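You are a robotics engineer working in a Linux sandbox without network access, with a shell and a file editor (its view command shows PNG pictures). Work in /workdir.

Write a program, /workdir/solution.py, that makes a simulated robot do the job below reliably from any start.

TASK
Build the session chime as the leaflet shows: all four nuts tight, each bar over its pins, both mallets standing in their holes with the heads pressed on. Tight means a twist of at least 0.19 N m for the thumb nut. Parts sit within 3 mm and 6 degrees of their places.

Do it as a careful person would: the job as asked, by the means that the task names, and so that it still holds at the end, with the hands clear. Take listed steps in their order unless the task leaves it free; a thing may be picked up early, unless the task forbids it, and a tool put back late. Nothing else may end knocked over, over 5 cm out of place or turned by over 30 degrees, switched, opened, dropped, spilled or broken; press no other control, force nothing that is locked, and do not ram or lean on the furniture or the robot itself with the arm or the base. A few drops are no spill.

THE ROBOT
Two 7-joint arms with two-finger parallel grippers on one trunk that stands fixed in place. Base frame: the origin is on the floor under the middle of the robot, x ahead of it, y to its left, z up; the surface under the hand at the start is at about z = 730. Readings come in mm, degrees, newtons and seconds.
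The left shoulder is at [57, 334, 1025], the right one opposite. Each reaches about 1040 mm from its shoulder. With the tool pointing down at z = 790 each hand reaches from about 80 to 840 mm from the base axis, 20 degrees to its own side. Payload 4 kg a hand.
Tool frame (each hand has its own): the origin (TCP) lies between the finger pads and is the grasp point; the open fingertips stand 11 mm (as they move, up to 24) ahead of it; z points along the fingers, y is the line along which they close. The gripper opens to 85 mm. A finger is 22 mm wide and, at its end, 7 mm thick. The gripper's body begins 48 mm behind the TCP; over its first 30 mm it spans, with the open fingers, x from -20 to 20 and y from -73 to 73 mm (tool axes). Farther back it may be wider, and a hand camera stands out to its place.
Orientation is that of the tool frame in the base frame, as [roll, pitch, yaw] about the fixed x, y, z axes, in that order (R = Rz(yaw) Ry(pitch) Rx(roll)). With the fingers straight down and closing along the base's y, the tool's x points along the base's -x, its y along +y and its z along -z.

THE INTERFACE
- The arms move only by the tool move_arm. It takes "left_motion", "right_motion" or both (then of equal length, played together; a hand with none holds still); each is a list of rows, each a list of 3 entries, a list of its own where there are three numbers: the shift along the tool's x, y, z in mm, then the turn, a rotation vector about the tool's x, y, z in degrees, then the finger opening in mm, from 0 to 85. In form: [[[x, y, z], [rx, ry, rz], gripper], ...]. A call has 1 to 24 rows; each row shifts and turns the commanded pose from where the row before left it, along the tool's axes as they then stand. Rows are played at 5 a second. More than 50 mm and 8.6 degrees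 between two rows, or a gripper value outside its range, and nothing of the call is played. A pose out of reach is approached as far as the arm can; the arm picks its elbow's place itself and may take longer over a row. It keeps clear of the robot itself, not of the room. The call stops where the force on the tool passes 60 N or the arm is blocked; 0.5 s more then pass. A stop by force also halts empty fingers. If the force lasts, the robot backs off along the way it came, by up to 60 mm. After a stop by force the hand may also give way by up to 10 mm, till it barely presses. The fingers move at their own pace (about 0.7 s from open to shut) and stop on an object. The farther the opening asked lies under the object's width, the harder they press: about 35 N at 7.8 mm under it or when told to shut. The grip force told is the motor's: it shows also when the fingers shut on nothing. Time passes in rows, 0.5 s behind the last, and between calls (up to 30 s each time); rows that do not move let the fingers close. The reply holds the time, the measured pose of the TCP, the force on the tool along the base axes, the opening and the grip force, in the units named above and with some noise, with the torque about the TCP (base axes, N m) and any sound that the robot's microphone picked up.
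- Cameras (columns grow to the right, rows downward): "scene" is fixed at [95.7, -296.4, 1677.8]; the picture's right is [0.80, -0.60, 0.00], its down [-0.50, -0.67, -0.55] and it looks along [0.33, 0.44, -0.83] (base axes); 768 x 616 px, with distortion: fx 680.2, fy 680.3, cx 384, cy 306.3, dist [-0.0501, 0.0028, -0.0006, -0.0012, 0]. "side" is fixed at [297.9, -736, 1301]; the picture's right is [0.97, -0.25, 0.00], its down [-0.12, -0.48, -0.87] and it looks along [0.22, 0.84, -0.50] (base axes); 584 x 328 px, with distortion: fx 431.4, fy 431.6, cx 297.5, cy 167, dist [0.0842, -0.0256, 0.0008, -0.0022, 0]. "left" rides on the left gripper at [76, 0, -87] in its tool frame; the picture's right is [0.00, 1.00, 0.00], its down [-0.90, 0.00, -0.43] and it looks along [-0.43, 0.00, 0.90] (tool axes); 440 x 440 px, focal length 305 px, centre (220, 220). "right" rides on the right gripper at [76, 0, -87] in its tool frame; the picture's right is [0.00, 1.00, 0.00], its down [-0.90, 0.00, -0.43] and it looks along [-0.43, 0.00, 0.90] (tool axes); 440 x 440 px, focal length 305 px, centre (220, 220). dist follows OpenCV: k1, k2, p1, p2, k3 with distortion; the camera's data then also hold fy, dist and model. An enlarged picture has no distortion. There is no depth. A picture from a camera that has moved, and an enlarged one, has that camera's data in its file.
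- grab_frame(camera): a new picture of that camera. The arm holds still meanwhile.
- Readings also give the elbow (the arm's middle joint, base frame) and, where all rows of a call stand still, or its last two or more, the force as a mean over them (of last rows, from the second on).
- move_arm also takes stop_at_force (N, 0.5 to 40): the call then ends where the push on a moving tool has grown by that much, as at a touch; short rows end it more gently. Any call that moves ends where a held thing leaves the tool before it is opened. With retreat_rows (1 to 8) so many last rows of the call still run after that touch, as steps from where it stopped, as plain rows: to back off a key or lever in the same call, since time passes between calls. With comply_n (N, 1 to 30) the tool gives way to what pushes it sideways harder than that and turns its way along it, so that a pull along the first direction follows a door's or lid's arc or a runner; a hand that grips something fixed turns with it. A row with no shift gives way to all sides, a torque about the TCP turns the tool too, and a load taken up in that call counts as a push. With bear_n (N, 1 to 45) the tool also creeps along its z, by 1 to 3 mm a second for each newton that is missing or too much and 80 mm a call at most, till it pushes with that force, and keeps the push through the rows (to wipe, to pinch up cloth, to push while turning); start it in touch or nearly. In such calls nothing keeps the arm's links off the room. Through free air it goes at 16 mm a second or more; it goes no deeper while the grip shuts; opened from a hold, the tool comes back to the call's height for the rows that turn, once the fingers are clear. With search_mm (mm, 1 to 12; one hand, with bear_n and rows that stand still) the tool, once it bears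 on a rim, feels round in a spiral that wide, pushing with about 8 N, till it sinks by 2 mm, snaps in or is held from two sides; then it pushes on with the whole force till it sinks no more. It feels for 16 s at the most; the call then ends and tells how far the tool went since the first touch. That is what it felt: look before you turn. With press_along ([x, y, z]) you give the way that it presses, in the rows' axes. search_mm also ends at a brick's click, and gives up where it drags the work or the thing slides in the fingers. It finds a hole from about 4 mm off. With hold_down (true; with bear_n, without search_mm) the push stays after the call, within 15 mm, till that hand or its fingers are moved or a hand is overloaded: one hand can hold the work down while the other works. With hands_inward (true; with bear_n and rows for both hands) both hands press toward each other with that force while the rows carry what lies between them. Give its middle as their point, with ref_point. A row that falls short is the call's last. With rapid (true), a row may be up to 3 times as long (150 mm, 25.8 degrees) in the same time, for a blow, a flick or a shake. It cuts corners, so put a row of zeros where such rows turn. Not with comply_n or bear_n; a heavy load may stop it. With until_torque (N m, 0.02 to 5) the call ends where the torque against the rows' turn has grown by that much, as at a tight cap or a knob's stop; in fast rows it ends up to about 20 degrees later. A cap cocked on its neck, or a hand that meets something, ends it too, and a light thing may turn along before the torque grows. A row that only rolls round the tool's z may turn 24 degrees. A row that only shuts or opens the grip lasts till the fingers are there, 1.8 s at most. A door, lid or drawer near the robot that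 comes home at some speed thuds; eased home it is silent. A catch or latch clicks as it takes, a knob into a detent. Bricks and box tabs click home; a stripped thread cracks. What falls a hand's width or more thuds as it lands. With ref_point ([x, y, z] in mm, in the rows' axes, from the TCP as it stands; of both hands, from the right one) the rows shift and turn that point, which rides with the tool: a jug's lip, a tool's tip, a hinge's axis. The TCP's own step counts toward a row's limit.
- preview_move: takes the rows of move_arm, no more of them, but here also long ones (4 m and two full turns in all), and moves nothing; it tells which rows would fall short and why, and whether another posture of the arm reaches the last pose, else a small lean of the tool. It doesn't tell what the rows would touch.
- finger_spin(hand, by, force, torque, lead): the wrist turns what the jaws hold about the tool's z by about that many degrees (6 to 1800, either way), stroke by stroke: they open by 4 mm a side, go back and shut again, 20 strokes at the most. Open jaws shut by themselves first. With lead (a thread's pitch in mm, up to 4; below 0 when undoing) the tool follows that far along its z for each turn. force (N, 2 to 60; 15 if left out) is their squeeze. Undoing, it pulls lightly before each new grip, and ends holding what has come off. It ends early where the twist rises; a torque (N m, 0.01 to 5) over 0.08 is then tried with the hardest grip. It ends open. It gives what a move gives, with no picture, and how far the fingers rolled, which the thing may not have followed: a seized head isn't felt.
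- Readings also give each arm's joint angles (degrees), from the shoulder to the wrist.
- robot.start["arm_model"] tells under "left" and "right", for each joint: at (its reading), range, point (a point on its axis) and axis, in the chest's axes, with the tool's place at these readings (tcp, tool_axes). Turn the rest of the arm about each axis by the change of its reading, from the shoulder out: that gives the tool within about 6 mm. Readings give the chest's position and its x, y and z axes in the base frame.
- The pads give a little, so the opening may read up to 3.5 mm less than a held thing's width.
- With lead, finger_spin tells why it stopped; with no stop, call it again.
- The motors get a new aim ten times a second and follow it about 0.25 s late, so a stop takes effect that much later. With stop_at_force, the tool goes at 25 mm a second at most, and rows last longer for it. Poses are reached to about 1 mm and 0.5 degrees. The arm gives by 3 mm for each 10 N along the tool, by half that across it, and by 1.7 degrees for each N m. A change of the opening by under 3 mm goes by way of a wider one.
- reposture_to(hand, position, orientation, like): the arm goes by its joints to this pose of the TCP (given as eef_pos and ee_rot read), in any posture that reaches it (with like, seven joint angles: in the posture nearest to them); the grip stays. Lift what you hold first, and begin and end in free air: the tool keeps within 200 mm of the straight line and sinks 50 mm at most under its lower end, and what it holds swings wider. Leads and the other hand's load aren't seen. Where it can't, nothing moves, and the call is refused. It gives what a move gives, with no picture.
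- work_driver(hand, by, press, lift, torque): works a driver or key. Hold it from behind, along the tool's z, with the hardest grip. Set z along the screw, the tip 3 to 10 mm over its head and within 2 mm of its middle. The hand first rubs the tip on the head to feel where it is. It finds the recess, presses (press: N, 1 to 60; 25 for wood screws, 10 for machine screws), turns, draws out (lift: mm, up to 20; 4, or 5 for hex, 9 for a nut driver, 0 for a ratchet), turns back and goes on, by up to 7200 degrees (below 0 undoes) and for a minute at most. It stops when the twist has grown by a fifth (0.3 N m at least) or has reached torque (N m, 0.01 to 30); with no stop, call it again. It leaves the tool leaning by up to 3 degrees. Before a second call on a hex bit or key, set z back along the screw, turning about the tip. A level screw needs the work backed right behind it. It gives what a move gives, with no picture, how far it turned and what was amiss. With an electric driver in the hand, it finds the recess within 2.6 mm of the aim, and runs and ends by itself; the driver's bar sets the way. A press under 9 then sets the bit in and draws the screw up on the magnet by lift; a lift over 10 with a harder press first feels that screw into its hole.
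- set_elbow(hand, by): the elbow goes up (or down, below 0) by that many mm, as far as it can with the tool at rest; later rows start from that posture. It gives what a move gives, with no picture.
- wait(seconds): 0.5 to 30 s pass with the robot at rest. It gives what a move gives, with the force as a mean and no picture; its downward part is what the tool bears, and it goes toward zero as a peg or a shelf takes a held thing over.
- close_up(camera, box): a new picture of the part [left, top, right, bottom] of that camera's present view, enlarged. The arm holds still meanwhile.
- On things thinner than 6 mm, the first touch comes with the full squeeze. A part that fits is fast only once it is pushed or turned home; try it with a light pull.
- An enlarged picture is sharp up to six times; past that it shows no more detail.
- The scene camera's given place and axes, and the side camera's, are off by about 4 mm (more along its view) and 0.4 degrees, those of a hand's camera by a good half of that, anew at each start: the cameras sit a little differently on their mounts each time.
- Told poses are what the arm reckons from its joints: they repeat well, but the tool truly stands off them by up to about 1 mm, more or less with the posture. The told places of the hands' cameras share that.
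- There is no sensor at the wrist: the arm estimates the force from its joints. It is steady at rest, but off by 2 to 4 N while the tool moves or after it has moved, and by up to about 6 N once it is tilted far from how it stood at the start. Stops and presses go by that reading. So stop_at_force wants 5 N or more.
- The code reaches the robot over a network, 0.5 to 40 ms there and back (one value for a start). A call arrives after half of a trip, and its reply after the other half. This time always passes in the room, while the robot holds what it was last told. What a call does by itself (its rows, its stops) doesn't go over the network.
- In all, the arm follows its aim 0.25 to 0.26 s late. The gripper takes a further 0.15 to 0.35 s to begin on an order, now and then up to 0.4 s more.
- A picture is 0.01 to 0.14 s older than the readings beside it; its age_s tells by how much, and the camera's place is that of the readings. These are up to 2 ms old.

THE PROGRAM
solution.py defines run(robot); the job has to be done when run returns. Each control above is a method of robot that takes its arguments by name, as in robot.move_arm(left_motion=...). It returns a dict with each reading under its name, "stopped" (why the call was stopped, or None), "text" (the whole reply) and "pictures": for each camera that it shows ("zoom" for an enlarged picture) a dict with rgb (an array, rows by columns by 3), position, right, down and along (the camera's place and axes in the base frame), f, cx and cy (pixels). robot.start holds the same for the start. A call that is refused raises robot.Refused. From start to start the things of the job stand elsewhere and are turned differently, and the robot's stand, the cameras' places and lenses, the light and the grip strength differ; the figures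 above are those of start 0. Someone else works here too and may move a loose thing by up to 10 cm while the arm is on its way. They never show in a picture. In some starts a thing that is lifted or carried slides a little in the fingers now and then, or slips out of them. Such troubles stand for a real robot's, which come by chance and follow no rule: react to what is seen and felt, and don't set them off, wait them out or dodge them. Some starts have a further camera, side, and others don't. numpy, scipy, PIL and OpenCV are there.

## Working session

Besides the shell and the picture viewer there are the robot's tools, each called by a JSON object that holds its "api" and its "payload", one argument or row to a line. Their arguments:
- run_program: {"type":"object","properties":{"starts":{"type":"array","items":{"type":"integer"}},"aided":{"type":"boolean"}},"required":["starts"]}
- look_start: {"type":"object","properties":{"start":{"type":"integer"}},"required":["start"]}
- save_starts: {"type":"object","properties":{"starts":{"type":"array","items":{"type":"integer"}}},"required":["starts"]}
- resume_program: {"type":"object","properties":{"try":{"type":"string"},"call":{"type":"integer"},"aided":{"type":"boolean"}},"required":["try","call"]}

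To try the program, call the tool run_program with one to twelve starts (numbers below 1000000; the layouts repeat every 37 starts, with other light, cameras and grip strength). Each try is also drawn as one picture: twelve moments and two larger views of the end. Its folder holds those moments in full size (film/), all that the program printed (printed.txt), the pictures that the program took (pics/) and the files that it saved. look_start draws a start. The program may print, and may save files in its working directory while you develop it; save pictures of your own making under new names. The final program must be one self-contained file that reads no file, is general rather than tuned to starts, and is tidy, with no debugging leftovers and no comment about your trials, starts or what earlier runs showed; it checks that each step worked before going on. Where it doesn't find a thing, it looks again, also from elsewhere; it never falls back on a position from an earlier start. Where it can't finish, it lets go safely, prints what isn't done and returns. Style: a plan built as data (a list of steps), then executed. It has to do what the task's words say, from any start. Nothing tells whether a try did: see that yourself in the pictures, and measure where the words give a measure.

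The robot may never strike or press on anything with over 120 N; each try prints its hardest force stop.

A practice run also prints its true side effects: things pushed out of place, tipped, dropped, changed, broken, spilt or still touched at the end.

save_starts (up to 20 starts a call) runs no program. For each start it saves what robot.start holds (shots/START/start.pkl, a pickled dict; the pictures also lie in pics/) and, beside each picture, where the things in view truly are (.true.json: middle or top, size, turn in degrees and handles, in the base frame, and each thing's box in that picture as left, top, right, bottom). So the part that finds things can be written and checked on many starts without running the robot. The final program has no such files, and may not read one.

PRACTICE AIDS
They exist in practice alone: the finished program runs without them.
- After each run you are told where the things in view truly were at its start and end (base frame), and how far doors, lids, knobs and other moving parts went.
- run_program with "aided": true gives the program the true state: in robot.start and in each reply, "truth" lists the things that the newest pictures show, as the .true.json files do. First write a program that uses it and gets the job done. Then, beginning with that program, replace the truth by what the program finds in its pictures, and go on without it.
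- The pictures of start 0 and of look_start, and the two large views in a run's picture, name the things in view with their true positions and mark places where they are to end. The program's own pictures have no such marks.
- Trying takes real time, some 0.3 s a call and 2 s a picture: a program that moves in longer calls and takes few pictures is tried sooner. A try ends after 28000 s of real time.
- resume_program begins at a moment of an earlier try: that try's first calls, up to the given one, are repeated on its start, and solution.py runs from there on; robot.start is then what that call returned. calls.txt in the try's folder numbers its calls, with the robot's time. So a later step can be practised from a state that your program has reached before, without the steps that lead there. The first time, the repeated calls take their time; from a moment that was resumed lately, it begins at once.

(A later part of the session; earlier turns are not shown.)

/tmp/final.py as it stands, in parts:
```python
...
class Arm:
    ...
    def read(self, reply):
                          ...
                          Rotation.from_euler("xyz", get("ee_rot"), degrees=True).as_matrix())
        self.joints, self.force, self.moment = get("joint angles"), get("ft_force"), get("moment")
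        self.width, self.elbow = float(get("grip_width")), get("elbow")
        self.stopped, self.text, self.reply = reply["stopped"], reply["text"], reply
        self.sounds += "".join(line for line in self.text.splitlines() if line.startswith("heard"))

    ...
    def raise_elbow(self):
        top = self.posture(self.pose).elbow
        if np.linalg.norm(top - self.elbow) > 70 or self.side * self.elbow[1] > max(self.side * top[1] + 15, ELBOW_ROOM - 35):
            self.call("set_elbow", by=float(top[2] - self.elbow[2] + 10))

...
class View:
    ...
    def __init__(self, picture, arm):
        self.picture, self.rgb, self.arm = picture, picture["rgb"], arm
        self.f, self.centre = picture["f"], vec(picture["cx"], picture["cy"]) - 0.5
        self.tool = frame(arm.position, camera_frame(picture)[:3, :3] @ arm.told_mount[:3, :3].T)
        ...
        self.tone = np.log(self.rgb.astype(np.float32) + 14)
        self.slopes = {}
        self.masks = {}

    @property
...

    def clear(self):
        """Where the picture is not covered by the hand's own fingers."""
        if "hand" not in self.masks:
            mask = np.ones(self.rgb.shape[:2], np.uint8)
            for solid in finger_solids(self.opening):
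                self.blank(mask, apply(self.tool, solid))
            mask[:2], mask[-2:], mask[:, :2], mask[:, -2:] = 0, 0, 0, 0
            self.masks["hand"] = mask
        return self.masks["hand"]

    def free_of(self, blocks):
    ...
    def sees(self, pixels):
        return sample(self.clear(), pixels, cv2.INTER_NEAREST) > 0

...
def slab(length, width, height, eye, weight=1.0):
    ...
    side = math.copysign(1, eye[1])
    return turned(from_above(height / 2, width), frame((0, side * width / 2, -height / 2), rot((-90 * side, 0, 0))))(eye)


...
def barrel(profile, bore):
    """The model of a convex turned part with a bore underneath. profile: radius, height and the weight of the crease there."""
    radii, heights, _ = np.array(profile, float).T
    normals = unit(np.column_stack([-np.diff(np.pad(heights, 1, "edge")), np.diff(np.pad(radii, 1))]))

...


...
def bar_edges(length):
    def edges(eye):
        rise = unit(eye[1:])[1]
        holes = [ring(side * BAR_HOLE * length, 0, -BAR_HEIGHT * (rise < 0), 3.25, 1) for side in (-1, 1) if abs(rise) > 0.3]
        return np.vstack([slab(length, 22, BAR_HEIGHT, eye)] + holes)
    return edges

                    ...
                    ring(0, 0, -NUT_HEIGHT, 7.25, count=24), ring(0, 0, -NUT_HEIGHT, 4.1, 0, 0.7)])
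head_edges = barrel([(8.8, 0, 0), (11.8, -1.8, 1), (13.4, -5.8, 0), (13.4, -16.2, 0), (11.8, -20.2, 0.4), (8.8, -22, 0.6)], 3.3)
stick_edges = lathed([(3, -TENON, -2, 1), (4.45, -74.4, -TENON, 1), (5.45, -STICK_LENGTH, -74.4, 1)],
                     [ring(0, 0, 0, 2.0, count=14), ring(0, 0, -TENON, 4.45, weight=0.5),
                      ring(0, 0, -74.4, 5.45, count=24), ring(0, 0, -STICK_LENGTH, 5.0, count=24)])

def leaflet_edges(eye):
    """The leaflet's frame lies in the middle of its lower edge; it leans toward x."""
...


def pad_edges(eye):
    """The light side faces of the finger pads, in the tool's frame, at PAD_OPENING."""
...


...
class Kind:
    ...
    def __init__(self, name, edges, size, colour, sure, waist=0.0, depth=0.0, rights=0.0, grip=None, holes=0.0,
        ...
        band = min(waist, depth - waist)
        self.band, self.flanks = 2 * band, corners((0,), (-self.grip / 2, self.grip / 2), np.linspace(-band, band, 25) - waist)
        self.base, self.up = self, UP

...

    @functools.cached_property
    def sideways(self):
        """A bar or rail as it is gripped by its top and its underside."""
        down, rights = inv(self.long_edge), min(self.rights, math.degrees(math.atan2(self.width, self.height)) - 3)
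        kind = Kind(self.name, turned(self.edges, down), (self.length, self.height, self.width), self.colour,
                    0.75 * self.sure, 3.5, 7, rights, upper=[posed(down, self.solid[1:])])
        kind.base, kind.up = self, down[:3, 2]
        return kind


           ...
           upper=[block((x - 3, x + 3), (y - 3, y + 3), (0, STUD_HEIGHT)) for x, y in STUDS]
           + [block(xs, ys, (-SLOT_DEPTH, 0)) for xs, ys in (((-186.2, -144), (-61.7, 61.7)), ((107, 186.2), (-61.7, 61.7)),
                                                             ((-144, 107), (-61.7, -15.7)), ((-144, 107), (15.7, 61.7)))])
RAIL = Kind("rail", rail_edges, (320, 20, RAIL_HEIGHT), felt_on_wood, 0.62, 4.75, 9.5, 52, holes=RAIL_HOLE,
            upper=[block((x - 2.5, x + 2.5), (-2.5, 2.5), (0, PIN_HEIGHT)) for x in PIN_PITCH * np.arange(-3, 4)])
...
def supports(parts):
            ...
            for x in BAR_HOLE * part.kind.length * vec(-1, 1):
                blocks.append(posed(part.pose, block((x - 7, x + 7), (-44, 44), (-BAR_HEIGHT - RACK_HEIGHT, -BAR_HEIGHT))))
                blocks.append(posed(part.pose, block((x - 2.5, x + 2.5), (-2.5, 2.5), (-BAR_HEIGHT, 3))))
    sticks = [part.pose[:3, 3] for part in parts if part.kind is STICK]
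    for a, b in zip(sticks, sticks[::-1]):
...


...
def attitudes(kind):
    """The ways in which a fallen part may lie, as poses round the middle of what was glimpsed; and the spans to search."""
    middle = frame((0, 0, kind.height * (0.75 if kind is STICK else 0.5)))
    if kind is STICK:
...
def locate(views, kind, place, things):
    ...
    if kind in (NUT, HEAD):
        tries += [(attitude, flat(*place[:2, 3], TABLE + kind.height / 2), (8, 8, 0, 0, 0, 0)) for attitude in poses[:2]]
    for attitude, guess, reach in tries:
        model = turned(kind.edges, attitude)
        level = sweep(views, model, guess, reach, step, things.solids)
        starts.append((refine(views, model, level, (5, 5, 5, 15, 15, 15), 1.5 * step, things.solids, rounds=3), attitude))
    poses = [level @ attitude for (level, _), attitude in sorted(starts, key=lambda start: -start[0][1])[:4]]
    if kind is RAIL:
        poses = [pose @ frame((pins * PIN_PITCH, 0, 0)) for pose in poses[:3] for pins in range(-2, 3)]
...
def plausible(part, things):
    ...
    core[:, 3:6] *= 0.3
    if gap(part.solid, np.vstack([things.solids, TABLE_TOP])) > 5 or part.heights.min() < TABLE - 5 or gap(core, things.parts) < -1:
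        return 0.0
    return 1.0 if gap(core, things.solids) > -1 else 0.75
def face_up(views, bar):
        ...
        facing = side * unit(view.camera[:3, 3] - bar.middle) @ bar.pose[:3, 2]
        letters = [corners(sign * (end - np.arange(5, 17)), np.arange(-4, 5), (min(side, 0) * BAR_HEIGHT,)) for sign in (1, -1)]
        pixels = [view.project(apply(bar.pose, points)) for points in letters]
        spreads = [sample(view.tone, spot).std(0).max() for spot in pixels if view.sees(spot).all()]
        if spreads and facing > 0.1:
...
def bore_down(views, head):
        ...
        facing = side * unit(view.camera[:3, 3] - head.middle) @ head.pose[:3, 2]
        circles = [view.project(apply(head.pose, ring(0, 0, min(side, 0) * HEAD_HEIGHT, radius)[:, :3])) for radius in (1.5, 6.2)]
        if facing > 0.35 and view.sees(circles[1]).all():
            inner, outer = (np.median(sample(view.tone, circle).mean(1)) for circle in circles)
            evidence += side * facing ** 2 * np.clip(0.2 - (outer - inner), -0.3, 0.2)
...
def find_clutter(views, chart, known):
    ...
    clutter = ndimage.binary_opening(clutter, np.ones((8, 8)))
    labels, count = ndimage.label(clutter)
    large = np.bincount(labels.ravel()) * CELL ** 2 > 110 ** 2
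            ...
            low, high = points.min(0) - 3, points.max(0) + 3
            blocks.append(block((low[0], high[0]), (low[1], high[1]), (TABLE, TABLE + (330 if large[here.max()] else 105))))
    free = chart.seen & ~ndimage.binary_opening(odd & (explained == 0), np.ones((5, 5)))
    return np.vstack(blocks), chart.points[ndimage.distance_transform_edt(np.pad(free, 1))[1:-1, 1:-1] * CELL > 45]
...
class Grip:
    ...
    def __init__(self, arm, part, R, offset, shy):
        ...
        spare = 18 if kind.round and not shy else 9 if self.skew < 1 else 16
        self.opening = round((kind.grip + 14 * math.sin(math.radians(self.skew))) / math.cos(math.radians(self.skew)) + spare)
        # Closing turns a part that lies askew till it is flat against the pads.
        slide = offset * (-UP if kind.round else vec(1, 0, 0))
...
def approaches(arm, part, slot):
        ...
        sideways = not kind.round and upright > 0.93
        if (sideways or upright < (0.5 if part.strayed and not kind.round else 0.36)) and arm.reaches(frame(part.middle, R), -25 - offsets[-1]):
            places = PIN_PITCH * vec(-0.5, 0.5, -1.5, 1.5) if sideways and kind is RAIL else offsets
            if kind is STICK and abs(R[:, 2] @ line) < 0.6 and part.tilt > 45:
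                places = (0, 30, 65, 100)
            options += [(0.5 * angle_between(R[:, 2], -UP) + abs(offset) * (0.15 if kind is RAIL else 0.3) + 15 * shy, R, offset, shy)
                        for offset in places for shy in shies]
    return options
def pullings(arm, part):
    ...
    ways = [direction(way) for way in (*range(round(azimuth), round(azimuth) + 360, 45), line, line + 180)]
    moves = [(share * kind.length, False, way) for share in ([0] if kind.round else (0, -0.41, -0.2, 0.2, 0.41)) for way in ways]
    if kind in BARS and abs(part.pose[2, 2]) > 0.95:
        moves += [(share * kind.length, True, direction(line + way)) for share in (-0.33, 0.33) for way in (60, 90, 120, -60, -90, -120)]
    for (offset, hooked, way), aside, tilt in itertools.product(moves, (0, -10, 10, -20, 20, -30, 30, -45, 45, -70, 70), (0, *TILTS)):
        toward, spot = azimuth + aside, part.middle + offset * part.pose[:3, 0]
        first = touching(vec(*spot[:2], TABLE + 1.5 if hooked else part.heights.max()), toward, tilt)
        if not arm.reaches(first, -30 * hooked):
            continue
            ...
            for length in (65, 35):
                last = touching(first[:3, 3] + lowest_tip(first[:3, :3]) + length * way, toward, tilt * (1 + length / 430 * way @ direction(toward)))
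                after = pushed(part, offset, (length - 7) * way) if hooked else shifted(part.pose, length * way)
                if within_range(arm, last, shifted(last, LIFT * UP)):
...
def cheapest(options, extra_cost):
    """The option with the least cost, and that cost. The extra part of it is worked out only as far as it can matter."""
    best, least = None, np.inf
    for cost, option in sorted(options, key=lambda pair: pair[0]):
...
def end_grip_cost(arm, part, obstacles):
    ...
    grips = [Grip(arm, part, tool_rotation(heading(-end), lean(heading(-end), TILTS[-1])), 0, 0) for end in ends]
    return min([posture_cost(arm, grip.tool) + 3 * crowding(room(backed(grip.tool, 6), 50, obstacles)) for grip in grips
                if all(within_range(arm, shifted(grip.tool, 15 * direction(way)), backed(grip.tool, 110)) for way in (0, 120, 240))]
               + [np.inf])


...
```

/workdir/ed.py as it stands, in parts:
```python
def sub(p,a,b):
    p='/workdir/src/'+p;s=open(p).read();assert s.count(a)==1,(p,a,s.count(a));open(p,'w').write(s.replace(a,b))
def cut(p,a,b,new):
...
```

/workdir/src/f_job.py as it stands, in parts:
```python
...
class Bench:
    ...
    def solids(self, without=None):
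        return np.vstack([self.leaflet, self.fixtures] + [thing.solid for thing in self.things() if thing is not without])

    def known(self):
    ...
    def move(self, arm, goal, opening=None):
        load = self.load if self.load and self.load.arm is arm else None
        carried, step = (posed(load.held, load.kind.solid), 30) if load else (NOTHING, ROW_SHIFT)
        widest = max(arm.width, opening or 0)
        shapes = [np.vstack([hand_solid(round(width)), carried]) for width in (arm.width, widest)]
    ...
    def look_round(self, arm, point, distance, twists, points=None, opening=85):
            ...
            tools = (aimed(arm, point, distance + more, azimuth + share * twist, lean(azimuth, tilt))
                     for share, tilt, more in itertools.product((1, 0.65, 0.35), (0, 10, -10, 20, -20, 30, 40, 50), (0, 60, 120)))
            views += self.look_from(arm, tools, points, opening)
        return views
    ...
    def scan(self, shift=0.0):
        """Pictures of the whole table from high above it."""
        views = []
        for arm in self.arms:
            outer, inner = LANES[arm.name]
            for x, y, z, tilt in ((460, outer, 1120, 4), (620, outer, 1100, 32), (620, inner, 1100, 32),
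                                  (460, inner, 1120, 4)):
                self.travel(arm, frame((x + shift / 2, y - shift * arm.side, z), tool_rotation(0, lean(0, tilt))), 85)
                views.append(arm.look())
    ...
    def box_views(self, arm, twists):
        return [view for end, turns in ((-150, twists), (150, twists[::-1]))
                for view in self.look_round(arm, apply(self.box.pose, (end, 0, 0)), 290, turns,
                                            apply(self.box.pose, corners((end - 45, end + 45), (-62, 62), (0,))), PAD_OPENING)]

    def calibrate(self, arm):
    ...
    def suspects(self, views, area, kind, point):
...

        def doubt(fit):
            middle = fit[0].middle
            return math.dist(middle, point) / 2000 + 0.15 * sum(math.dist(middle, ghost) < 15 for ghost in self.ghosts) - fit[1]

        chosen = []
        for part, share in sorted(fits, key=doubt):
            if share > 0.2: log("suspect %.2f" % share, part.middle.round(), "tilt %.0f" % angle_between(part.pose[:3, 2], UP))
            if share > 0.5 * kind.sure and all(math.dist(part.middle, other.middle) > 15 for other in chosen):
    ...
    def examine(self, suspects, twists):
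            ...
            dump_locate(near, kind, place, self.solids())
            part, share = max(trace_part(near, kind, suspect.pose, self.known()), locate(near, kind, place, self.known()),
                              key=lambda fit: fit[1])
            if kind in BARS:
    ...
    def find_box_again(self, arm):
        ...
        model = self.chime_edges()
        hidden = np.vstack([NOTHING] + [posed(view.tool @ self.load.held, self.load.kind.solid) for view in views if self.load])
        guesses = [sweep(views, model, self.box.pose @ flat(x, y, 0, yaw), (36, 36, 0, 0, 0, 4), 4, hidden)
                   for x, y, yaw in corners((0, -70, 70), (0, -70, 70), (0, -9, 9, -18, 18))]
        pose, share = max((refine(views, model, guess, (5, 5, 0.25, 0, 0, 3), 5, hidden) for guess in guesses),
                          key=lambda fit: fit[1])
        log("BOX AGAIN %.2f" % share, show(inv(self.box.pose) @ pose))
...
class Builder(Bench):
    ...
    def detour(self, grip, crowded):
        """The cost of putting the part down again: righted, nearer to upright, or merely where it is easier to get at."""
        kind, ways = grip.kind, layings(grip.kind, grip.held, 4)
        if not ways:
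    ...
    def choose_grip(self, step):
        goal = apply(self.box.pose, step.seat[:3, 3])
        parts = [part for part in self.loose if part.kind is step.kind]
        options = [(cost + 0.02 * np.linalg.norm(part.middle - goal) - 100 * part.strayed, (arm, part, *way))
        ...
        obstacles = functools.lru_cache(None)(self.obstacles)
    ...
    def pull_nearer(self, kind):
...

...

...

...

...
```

```bash
cd /workdir; cp -r src /tmp/src_before_fmt; cat > /tmp/e4.py <<'EOF'
import sys; sys.path.insert(0,'/workdir')
from ed import *
sub('a_core.py','''        if np.linalg.norm(top - self.elbow) > 70 or self.side * self.elbow[1] > max(self.side * top[1] + 15, ELBOW_ROOM - 35):
''','''        swung_out = self.side * self.elbow[1] > max(self.side * top[1] + 15, ELBOW_ROOM - 35)
        if swung_out or np.linalg.norm(top - self.elbow) > 70:
''')
sub('b_vision.py','''    return turned(from_above(height / 2, width), frame((0, side * width / 2, -height / 2), rot((-90 * side, 0, 0))))(eye)
''','''    side_face = frame((0, side * width / 2, -height / 2), rot((-90 * side, 0, 0)))
    return turned(from_above(height / 2, width), side_face)(eye)
''')
sub('b_vision.py','''    """The model of a convex turned part with a bore underneath. profile: radius, height and the weight of the crease there."""
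''','''    """The model of a convex turned part with a bore underneath. profile: radius, height and the crease's weight."""
''')
sub('c_parts.py','''        holes = [ring(side * BAR_HOLE * length, 0, -BAR_HEIGHT * (rise < 0), 3.25, 1) for side in (-1, 1) if abs(rise) > 0.3]
''','''        holes = [ring(side * BAR_HOLE * length, 0, -BAR_HEIGHT * (rise < 0), 3.25, 1)
                 for side in (-1, 1) if abs(rise) > 0.3]
''')
sub('c_parts.py','''head_edges = barrel([(8.8, 0, 0), (11.8, -1.8, 1), (13.4, -5.8, 0), (13.4, -16.2, 0), (11.8, -20.2, 0.4), (8.8, -22, 0.6)], 3.3)
''','''head_edges = barrel([(8.8, 0, 0), (11.8, -1.8, 1), (13.4, -5.8, 0), (13.4, -16.2, 0), (11.8, -20.2, 0.4),
                     (8.8, -22, 0.6)], 3.3)
''')
sub('c_parts.py','''        self.band, self.flanks = 2 * band, corners((0,), (-self.grip / 2, self.grip / 2), np.linspace(-band, band, 25) - waist)
''','''        self.band = 2 * band
        self.flanks = corners((0,), (-self.grip / 2, self.grip / 2), np.linspace(-band, band, 25) - waist)
''')
sub('c_parts.py','''           + [block(xs, ys, (-SLOT_DEPTH, 0)) for xs, ys in (((-186.2, -144), (-61.7, 61.7)), ((107, 186.2), (-61.7, 61.7)),
                                                             ((-144, 107), (-61.7, -15.7)), ((-144, 107), (15.7, 61.7)))])
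''','''           + [block(xs, (-61.7, 61.7), (-SLOT_DEPTH, 0)) for xs in ((-186.2, -144), (107, 186.2))]
           + [block((-144, 107), ys, (-SLOT_DEPTH, 0)) for ys in ((-61.7, -15.7), (15.7, 61.7))])
''')
sub('c_parts.py','''                blocks.append(posed(part.pose, block((x - 7, x + 7), (-44, 44), (-BAR_HEIGHT - RACK_HEIGHT, -BAR_HEIGHT))))
                blocks.append(posed(part.pose, block((x - 2.5, x + 2.5), (-2.5, 2.5), (-BAR_HEIGHT, 3))))
''','''                bearer = block((x - 7, x + 7), (-44, 44), (-BAR_HEIGHT - RACK_HEIGHT, -BAR_HEIGHT))
                peg = block((x - 2.5, x + 2.5), (-2.5, 2.5), (-BAR_HEIGHT, 3))
                blocks += [posed(part.pose, bearer), posed(part.pose, peg)]
''')
sub('d_find.py','''    """The ways in which a fallen part may lie, as poses round the middle of what was glimpsed; and the spans to search."""
''','''    """The ways in which a fallen part may lie, as poses round what was glimpsed of it; and the spans to search."""
''')
sub('d_find.py','''        tries += [(attitude, flat(*place[:2, 3], TABLE + kind.height / 2), (8, 8, 0, 0, 0, 0)) for attitude in poses[:2]]
''','''        on_table = flat(*place[:2, 3], TABLE + kind.height / 2)
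        tries += [(attitude, on_table, (8, 8, 0, 0, 0, 0)) for attitude in poses[:2]]
''')
sub('d_find.py','''        starts.append((refine(views, model, level, (5, 5, 5, 15, 15, 15), 1.5 * step, things.solids, rounds=3), attitude))
    poses = [level @ attitude for (level, _), attitude in sorted(starts, key=lambda start: -start[0][1])[:4]]
''','''        level, share = refine(views, model, level, (5, 5, 5, 15, 15, 15), 1.5 * step, things.solids, rounds=3)
        starts.append((level @ attitude, share))
    poses = [pose for pose, _ in sorted(starts, key=lambda start: -start[1])[:4]]
''')
sub('d_find.py','''    if gap(part.solid, np.vstack([things.solids, TABLE_TOP])) > 5 or part.heights.min() < TABLE - 5 or gap(core, things.parts) < -1:
''','''    floating = gap(part.solid, np.vstack([things.solids, TABLE_TOP])) > 5
    if floating or part.heights.min() < TABLE - 5 or gap(core, things.parts) < -1:
''')
sub('d_find.py','''        letters = [corners(sign * (end - np.arange(5, 17)), np.arange(-4, 5), (min(side, 0) * BAR_HEIGHT,)) for sign in (1, -1)]
''','''        letters = [corners(sign * (end - np.arange(5, 17)), np.arange(-4, 5), (min(side, 0) * BAR_HEIGHT,))
                   for sign in (1, -1)]
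''')
sub('d_find.py','''        circles = [view.project(apply(head.pose, ring(0, 0, min(side, 0) * HEAD_HEIGHT, radius)[:, :3])) for radius in (1.5, 6.2)]
''','''        circles = [view.project(apply(head.pose, ring(0, 0, min(side, 0) * HEAD_HEIGHT, radius)[:, :3]))
                   for radius in (1.5, 6.2)]
''')
sub('d_find.py','''            blocks.append(block((low[0], high[0]), (low[1], high[1]), (TABLE, TABLE + (330 if large[here.max()] else 105))))
''','''            height = 330 if large[here.max()] else 105
            blocks.append(block((low[0], high[0]), (low[1], high[1]), (TABLE, TABLE + height)))
''')
sub('e_plan.py','''        self.opening = round((kind.grip + 14 * math.sin(math.radians(self.skew))) / math.cos(math.radians(self.skew)) + spare)
''','''        cos, sin, _ = direction(self.skew)
        self.opening = round((kind.grip + 14 * sin) / cos + spare)
''')
sub('e_plan.py','''        if (sideways or upright < (0.5 if part.strayed and not kind.round else 0.36)) and arm.reaches(frame(part.middle, R), -25 - offsets[-1]):
''','''        level = upright < (0.5 if part.strayed and not kind.round else 0.36)
        if (sideways or level) and arm.reaches(frame(part.middle, R), -25 - offsets[-1]):
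''')
sub('e_plan.py','''            options += [(0.5 * angle_between(R[:, 2], -UP) + abs(offset) * (0.15 if kind is RAIL else 0.3) + 15 * shy, R, offset, shy)
''','''            tilt = angle_between(R[:, 2], -UP)
            options += [(0.5 * tilt + abs(offset) * (0.15 if kind is RAIL else 0.3) + 15 * shy, R, offset, shy)
''')
sub('e_plan.py','''    moves = [(share * kind.length, False, way) for share in ([0] if kind.round else (0, -0.41, -0.2, 0.2, 0.41)) for way in ways]
''','''    shares = (0,) if kind.round else (0, -0.41, -0.2, 0.2, 0.41)
    moves = [(share * kind.length, False, way) for share in shares for way in ways]
''')
sub('e_plan.py','''        moves += [(share * kind.length, True, direction(line + way)) for share in (-0.33, 0.33) for way in (60, 90, 120, -60, -90, -120)]
    for (offset, hooked, way), aside, tilt in itertools.product(moves, (0, -10, 10, -20, 20, -30, 30, -45, 45, -70, 70), (0, *TILTS)):
''','''        moves += [(share * kind.length, True, direction(line + way))
                  for share in (-0.33, 0.33) for way in (60, 90, 120, -60, -90, -120)]
    asides = (0, -10, 10, -20, 20, -30, 30, -45, 45, -70, 70)
    for (offset, hooked, way), aside, tilt in itertools.product(moves, asides, (0, *TILTS)):
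''')
sub('e_plan.py','''                last = touching(first[:3, 3] + lowest_tip(first[:3, :3]) + length * way, toward, tilt * (1 + length / 430 * way @ direction(toward)))
''','''                end = first[:3, 3] + lowest_tip(first[:3, :3]) + length * way
                last = touching(end, toward, tilt * (1 + length / 430 * way @ direction(toward)))
''')
sub('e_plan.py','''    """The option with the least cost, and that cost. The extra part of it is worked out only as far as it can matter."""
''','''    """The option with the least cost, and that cost. Its extra part is worked out only as far as it can matter."""
''')
sub('e_plan.py','''    return min([posture_cost(arm, grip.tool) + 3 * crowding(room(backed(grip.tool, 6), 50, obstacles)) for grip in grips
                if all(within_range(arm, shifted(grip.tool, 15 * direction(way)), backed(grip.tool, 110)) for way in (0, 120, 240))]
               + [np.inf])
''','''    tools = [grip.tool for grip in grips
             if all(within_range(arm, shifted(grip.tool, 15 * direction(way)), backed(grip.tool, 110))
                    for way in (0, 120, 240))]
    return min((posture_cost(arm, tool) + 3 * crowding(room(backed(tool, 6), 50, obstacles)) for tool in tools),
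               default=np.inf)
''')
F='f_job.py'
sub(F,'''        return np.vstack([self.leaflet, self.fixtures] + [thing.solid for thing in self.things() if thing is not without])
''','''        things = [thing.solid for thing in self.things() if thing is not without]
        return np.vstack([self.leaflet, self.fixtures] + things)
''')
sub(F,'''                     for share, tilt, more in itertools.product((1, 0.65, 0.35), (0, 10, -10, 20, -20, 30, 40, 50), (0, 60, 120)))
''','''                     for share in (1, 0.65, 0.35) for tilt in (0, 10, -10, 20, -20, 30, 40, 50)
                     for more in (0, 60, 120))
''')
sub(F,'''        return [view for end, turns in ((-150, twists), (150, twists[::-1]))
                for view in self.look_round(arm, apply(self.box.pose, (end, 0, 0)), 290, turns,
                                            apply(self.box.pose, corners((end - 45, end + 45), (-62, 62), (0,))), PAD_OPENING)]
''','''        views = []
        for end, turns in ((-150, twists), (150, twists[::-1])):
            points = apply(self.box.pose, corners((end - 45, end + 45), (-62, 62), (0,)))
            views += self.look_round(arm, apply(self.box.pose, (end, 0, 0)), 290, turns, points, PAD_OPENING)
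        return views
''')
sub(F,'''            return math.dist(middle, point) / 2000 + 0.15 * sum(math.dist(middle, ghost) < 15 for ghost in self.ghosts) - fit[1]
''','''            false_alarms = sum(math.dist(middle, ghost) < 15 for ghost in self.ghosts)
            return math.dist(middle, point) / 2000 + 0.15 * false_alarms - fit[1]
''')
sub(F,'''            part, share = max(trace_part(near, kind, suspect.pose, self.known()), locate(near, kind, place, self.known()),
''','''            things = self.known()
            part, share = max(trace_part(near, kind, suspect.pose, things), locate(near, kind, place, things),
''')
sub(F,'''        hidden = np.vstack([NOTHING] + [posed(view.tool @ self.load.held, self.load.kind.solid) for view in views if self.load])
''','''        load = self.load
        hidden = np.vstack([NOTHING] + [posed(view.tool @ load.held, load.kind.solid) for view in views if load])
''')
sub(F,'''        """The cost of putting the part down again: righted, nearer to upright, or merely where it is easier to get at."""
''','''        """The cost of putting the part down again: righted, nearer to upright, or where it is easier to get at."""
''')
sub(F,'''        goal = apply(self.box.pose, step.seat[:3, 3])
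        parts = [part''','''        goal, slot = apply(self.box.pose, step.seat[:3, 3]), heading(self.box.pose[:, 0])
        parts = [part''')
sub(F,'''approaches(arm, part, heading(self.box.pose[:, 0]))]''','''approaches(arm, part, slot)]''')
sub(F,'''            now, midway, spare = [gap(posed(shifted(pose, 3 * UP), kind.solid), others, 50) for pose in (part.pose, between, after)]
''','''            now, midway, spare = [gap(posed(shifted(pose, 3 * UP), kind.solid), others, 50)
                                  for pose in (part.pose, between, after)]
''')
sub(F,'''            arm.play([shifted(pose, pressed) for pose in [first, first, *arm.path(first, last, 4), last]], stop_at_force=30)
''','''            stroke = [first, first, *arm.path(first, last, 4), last]
            arm.play([shifted(pose, pressed) for pose in stroke], stop_at_force=30)
''')
sub(F,'''        above = lambda point, height, yaw=0: frame(point + height * UP, tool_rotation(yaw))
        goal = apply(self.box.pose, step.seat[:3, 3])
        hold = frame(R=rot((0, STICK_SLANT * (kind is STICK), 0))) @ inv(frame((0, 0, fingertip(kind.grip) - kind.depth), tool_rotation(0)))
''','''        goal = apply(self.box.pose, step.seat[:3, 3])
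        from_above = frame((0, 0, fingertip(kind.grip) - kind.depth), tool_rotation(0))
        hold = frame(R=rot((0, STICK_SLANT * (kind is STICK), 0))) @ inv(from_above)
''')
sub(F,'''        turns = [(50 * rank + abs(turn), flat(0, 0, 0, yaw_and_tilt(arm.pose[:3, :3])[0] + turn) @ laid)
                 for rank, (_, laid) in enumerate(layings(kind, load.held, 5) or layings(kind, load.held, 15)) for turn in range(-180, 180, 20)]
''','''        ways = layings(kind, load.held, 5) or layings(kind, load.held, 15)
        turns = [(50 * rank + abs(turn), flat(0, 0, 0, yaw_and_tilt(arm.pose[:3, :3])[0] + turn) @ laid)
                 for rank, (_, laid) in enumerate(ways) for turn in range(-180, 180, 20)]
''')
sub(F,'''            if spare < 14 or apply(part.pose, kind.corners)[:, 0].min() < 260 or room(tool, kind.release, obstacles) < 4:
                return np.inf
            regrips = [gap(posed(above(part.middle, 20, heading(part.pose[:, 0]) + turn), hand_solid(45)), obstacles, 12)
                       for turn in (0, 180)]
            cost = 4 * posture_cost(arm, tool) + 15 * max(0, (32 if part.tilt < 17 else 60) - spare) + 15 * (24 - sum(regrips))
''','''            near_edge = apply(part.pose, kind.corners)[:, 0].min() < 260
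            if spare < 14 or near_edge or room(tool, kind.release, obstacles) < 4:
                return np.inf
            regrips = [frame(part.middle + 20 * UP, tool_rotation(heading(part.pose[:, 0]) + turn))
                       for turn in (0, 180)]
            cost = (4 * posture_cost(arm, tool) + 15 * max(0, (32 if part.tilt < 17 else 60) - spare)
                    + 15 * sum(12 - gap(posed(regrip, hand_solid(45)), obstacles, 12) for regrip in regrips))
''')
sub(F,'''        standing = frame((0, 0, STICK_LENGTH - HOLE_DEPTH))
        pose, share = fit([view], turned(stick_edges, standing), foot, (2, 2, 0, 2, 2, 0), 0.8, (1, 1, 0.25, 1.2, 1.2, 0),
                          np.vstack([hidden, self.box.solid]))
        log("stick %.2f" % share, show(inv(foot) @ pose), "top", show(inv(foot @ standing) @ pose @ standing)[0])
''','''        top = frame((0, 0, STICK_LENGTH - HOLE_DEPTH))
        pose, share = fit([view], turned(stick_edges, top), foot, (2, 2, 0, 2, 2, 0), 0.8, (1, 1, 0.25, 1.2, 1.2, 0),
                          np.vstack([hidden, self.box.solid]))
        log("stick %.2f" % share, show(inv(foot) @ pose), "top", show(inv(foot @ top) @ pose @ top)[0])
''')
sub(F,'''apply(pose @ standing, (0, 0, -TENON))''','''apply(pose @ top, (0, 0, -TENON))''')
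sub(F,'''        return share > kind.sure and np.hypot(*off[:2]) < (4 if kind is HEAD else 3) and off[2] < (6 if kind is STICK else 3)
''','''        in_place = np.hypot(*off[:2]) < (4 if kind is HEAD else 3) and off[2] < (6 if kind is STICK else 3)
        return share > kind.sure and in_place
''')
sub(F,'''        undone += [f"{title} did not show the twist of a tight nut" for title, tight in builder.tight.items() if not tight]
''','''        undone += [f"{title} may not be tight" for title, tight in builder.tight.items() if not tight]
''')
EOF
python3 /tmp/e4.py;  ./fin /tmp/final.py; awk 'length>120' /tmp/final.py; cat > unused.py <<'EOF'
import ast,sys,re,collections
src=open(sys.argv[1]).read();T=ast.parse(src)
loads=collections.Counter(n.id for n in ast.walk(T) if isinstance(n,ast.Name) and isinstance(n.ctx,ast.Load))
attrs=collections.Counter(n.attr for n in ast.walk(T) if isinstance(n,ast.Attribute) and isinstance(n.ctx,ast.Load))
import builtins
defined=set(dir(builtins))
for n in ast.walk(T):
    if isinstance(n,(ast.FunctionDef,ast.ClassDef)):
        defined.add(n.name)
        if not loads[n.name] and not attrs[n.name] and not n.name.startswith('__'): print('unused def',n.name)
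    if isinstance(n,ast.Attribute) and isinstance(n.ctx,ast.Store) and not attrs[n.attr]: print('unused attr',n.attr,n.lineno)
    if isinstance(n,ast.Name) and isinstance(n.ctx,ast.Store): defined.add(n.id)
    if isinstance(n,ast.arg): defined.add(n.arg)
    if isinstance(n,ast.alias): defined.add(n.asname or n.name)
    if isinstance(n,ast.ExceptHandler) and n.name: defined.add(n.name)
    if isinstance(n,ast.FunctionDef):
        L={m.id for m in ast.walk(n) if isinstance(m,ast.Name) and isinstance(m.ctx,ast.Load)}
        for m in ast.walk(n):
            name=m.id if isinstance(m,ast.Name) and isinstance(m.ctx,ast.Store) else m.arg if isinstance(m,ast.arg) else None
            if name and name not in L and name not in('_','self'): print('unused local',n.name,name)
for n in T.body:
    if isinstance(n,ast.Assign):
        for m in ast.walk(n):
            if isinstance(m,ast.Name) and isinstance(m.ctx,ast.Store) and not loads[m.id]: print('unused global',m.id)
print('undefined',set(loads)-defined)
EOF
python3 unused.py /tmp/final.py
```

```text
2384 lines
unused local leaflet_edges eye
unused local pad_edges eye
unused local find_clutter count
unused def run
unused attr force 219
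unused attr moment 219
unused attr picture 430
undefined set()
```

```bash
cd /workdir; grep -n "lambda fit" src/[a-f]*.py | cut -c1-170; grep -n "masks" src/*.py *.py | grep -v solution | cut -c1-150
```

```text
src/d_find.py:110:    return max(fits, key=lambda fit: fit[1], default=(None, 0))
src/d_find.py:125:            pose, share = max(fits, key=lambda fit: fit[1])
src/d_find.py:200:    return max((trace_part(views, kind, pose, things) for pose in poses), key=lambda fit: fit[1])
src/d_find.py:212:    return [trace_part(near, kind, pose, things) for pose, _, near in sorted(fits, key=lambda fit: -fit[1])[:8]]
src/d_find.py:292:    pose, share = max(fits, key=lambda fit: fit[1], default=(None, 0))
src/f_job.py:205:            part, share = max((part, share), self.examine(farther, twists), key=lambda fit: fit[1])
src/f_job.py:256:                              key=lambda fit: fit[1])
src/f_job.py:262:            best = max(best, (part, share), key=lambda fit: fit[1])
src/f_job.py:302:                          key=lambda fit: fit[1])
src/f_job.py:585:            held, share = max(fits, key=lambda fit: fit[1])
src/b_vision.py:19:        self.masks = {}
src/b_vision.py:43:        if "hand" not in self.masks:
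src/b_vision.py:48:            self.masks["hand"] = mask
src/b_vision.py:49:        return self.masks["hand"]
src/c_parts.py:227:    pad_view.masks["hand"] = np.pad(np.ones((434, 434), np.uint8), 3)
t5.py:21:        v.masks['hand']=np.ones((440,440),'u1');poses[v.file[-13:]]=v.tool;obs.append((v,fingf(v.opening),v.file[-13:]));print(v.opening,end=
```

```bash
cd /workdir; cat > /tmp/e5.py <<'EOF'
import sys; sys.path.insert(0,'/workdir')
from ed import *
sub('b_vision.py','''        self.picture, self.rgb, self.arm = picture, picture["rgb"], arm
''','''        self.picture = picture  # dev
        self.rgb, self.arm = picture["rgb"], arm
''')
sub('b_vision.py','''        self.slopes = {}
        self.masks = {}
''','''        self.slopes = {}
''')
sub('b_vision.py','''    def clear(self):
        """Where the picture is not covered by the hand's own fingers."""
        if "hand" not in self.masks:
            mask = np.ones(self.rgb.shape[:2], np.uint8)
            for solid in finger_solids(self.opening):
                self.blank(mask, apply(self.tool, solid))
            mask[:2], mask[-2:], mask[:, :2], mask[:, -2:] = 0, 0, 0, 0
            self.masks["hand"] = mask
        return self.masks["hand"]
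''','''    @functools.cached_property
    def clear(self):
        """Where the picture is not covered by the hand's own fingers."""
        mask = np.ones(self.rgb.shape[:2], np.uint8)
        for solid in finger_solids(self.opening):
            self.blank(mask, apply(self.tool, solid))
        mask[:2], mask[-2:], mask[:, :2], mask[:, -2:] = 0, 0, 0, 0
        return mask
''')
sub('b_vision.py','sample(self.clear(), ','sample(self.clear, ')
sub('c_parts.py','pad_view.masks["hand"] = ','pad_view.clear = ')
sub('c_parts.py','def leaflet_edges(eye):','def leaflet_edges(_eye):')
sub('c_parts.py','def pad_edges(eye):','def pad_edges(_eye):')
sub('a_core.py','''        self.joints, self.force, self.moment = get("joint angles"), get("ft_force"), get("moment")
        self.width, self.elbow = float(get("grip_width")), get("elbow")
''','''        self.force = get("ft_force")  # dev
        self.joints, self.elbow, self.width = get("joint angles"), get("elbow"), float(get("grip_width"))
''')
sub('d_find.py','labels, count = ndimage','labels, _ = ndimage')
open('/workdir/src/b_vision.py','a').write('''

def best_of(fits):
    """Of pairs of a thing and its share, the one with the greatest share."""
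    return max(fits, key=lambda pair: pair[1], default=(None, 0))
''')
sub('d_find.py','return max(fits, key=lambda fit: fit[1], default=(None, 0))','return best_of(fits)')
sub('d_find.py','pose, share = max(fits, key=lambda fit: fit[1], default=(None, 0))','pose, share = best_of(fits)')
sub('d_find.py','pose, share = max(fits, key=lambda fit: fit[1])','pose, share = best_of(fits)')
sub('d_find.py','return max((trace_part(views, kind, pose, things) for pose in poses), key=lambda fit: fit[1])','return best_of(trace_part(views, kind, pose, things) for pose in poses)')
sub('d_find.py','''    return [trace_part(near, kind, pose, things) for pose, _, near in sorted(fits, key=lambda fit: -fit[1])[:8]]''','''    fits.sort(key=lambda entry: -entry[1])
    return [trace_part(near, kind, pose, things) for pose, _, near in fits[:8]]''')
F='f_job.py'
sub(F,'max((part, share), self.examine(farther, twists), key=lambda fit: fit[1])','best_of([(part, share), self.examine(farther, twists)])')
sub(F,'''max(trace_part(near, kind, suspect.pose, things), locate(near, kind, place, things),
                              key=lambda fit: fit[1])''','''best_of([trace_part(near, kind, suspect.pose, things), locate(near, kind, place, things)])''')
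sub(F,'max(best, (part, share), key=lambda fit: fit[1])','best_of([best, (part, share)])')
sub(F,'''max((refine(views, model, guess, (5, 5, 0.25, 0, 0, 3), 5, hidden) for guess in guesses),
                          key=lambda fit: fit[1])''','''best_of(refine(views, model, guess, (5, 5, 0.25, 0, 0, 3), 5, hidden) for guess in guesses)''')
sub(F,'max(fits, key=lambda fit: fit[1])','best_of(fits)')
sub(F,'''        def doubt(fit):
            middle = fit[0].middle
            false_alarms = sum(math.dist(middle, ghost) < 15 for ghost in self.ghosts)
            return math.dist(middle, point) / 2000 + 0.15 * false_alarms - fit[1]

        chosen = []
        for part, share in sorted(fits, key=doubt):''','''        def doubt(part, share):
            false_alarms = sum(math.dist(part.middle, ghost) < 15 for ghost in self.ghosts)
            return math.dist(part.middle, point) / 2000 + 0.15 * false_alarms - share

        chosen = []
        for part, share in sorted(fits, key=lambda pair: doubt(*pair)):''')
EOF
python3 /tmp/e5.py; grep -n "\.clear()" src/*.py *.py | grep -v solution; ./fin /tmp/final.py; awk 'length>120' /tmp/final.py; python3 unused.py /tmp/final.py; timeout 300 python3 t51.py bar 2 1; timeout 200 python3 t67.py 17; python3 t68.py | tail -1; sed -n 1,30p t41.py
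```

```text
t29.py:9:        v=view(b,f);kind=K[v.extra[0]];arm=v.arm;arm.look=lambda *a:v;b.load=Load(arm,kind,v.extra[1]);out.clear()
t39.py:10:    if kind in BARS: p.pose=face_up(vs,p);L.clear()
t39.py:15:        b.travel=stop;L.clear();t=time.time()
2384 lines
unused local leaflet_edges _eye
unused local pad_edges _eye
unused def run
undefined set()
5 blue b [546. -57.] yaw 244 t180 NOGRIP 5s
12 green  [542. 155.] yaw 176 t180 r c209 t40 | set t70 left 70 m16 | l c-92 t0 | place t0 m16 7s
17 | [947. 246.] | 50 | hook 40 [-62  10]>926,270,18 | l c-47 t22 | place t22 m16 | 5s
0.0 0.6018125576890031 ([-1.8, 0.3, 1.8], [-0.0, -0.3, -0.0])
from t32 import *
import re
def located(run,n):
    k=0
    for l in open(f'/workdir/runs/{run}/log.txt'):
        m=re.match(r'\s+#(\d+) ',l)
        if m:k=int(m.group(1))
        if l.startswith('LOCATE') and k>=n-4:
            p,r=eval(l[l.index('(['):l.index('])')+2]);return frame(p,rot(r))
def panel(run,n,size=300):
    n=min((int(f[-8:-4]) for f in glob.glob(f'/workdir/runs/{run}/l*.pkl')),key=lambda k:abs(k-n))
    vs,kind,place,hid=loc(run,n);p=located(run,n)
    return [cv2.resize(over(v,[(kind.edges,p)],hid,gain=1.2),(size,size),interpolation=cv2.INTER_AREA) for v in (vs+vs)[:3]]
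if __name__=='__main__':
    ims=[]
    for a in sys.argv[1:]:
        r,s,n=a.split(':');ims+=panel(f'{r}_start{s}',int(n))
    mont(ims,6,'/workdir/v/a.png')
```

```bash
cd /workdir; rm -rf src_v8; cp -r src src_v8; ./mk x_none
```

```text
(no output)
```

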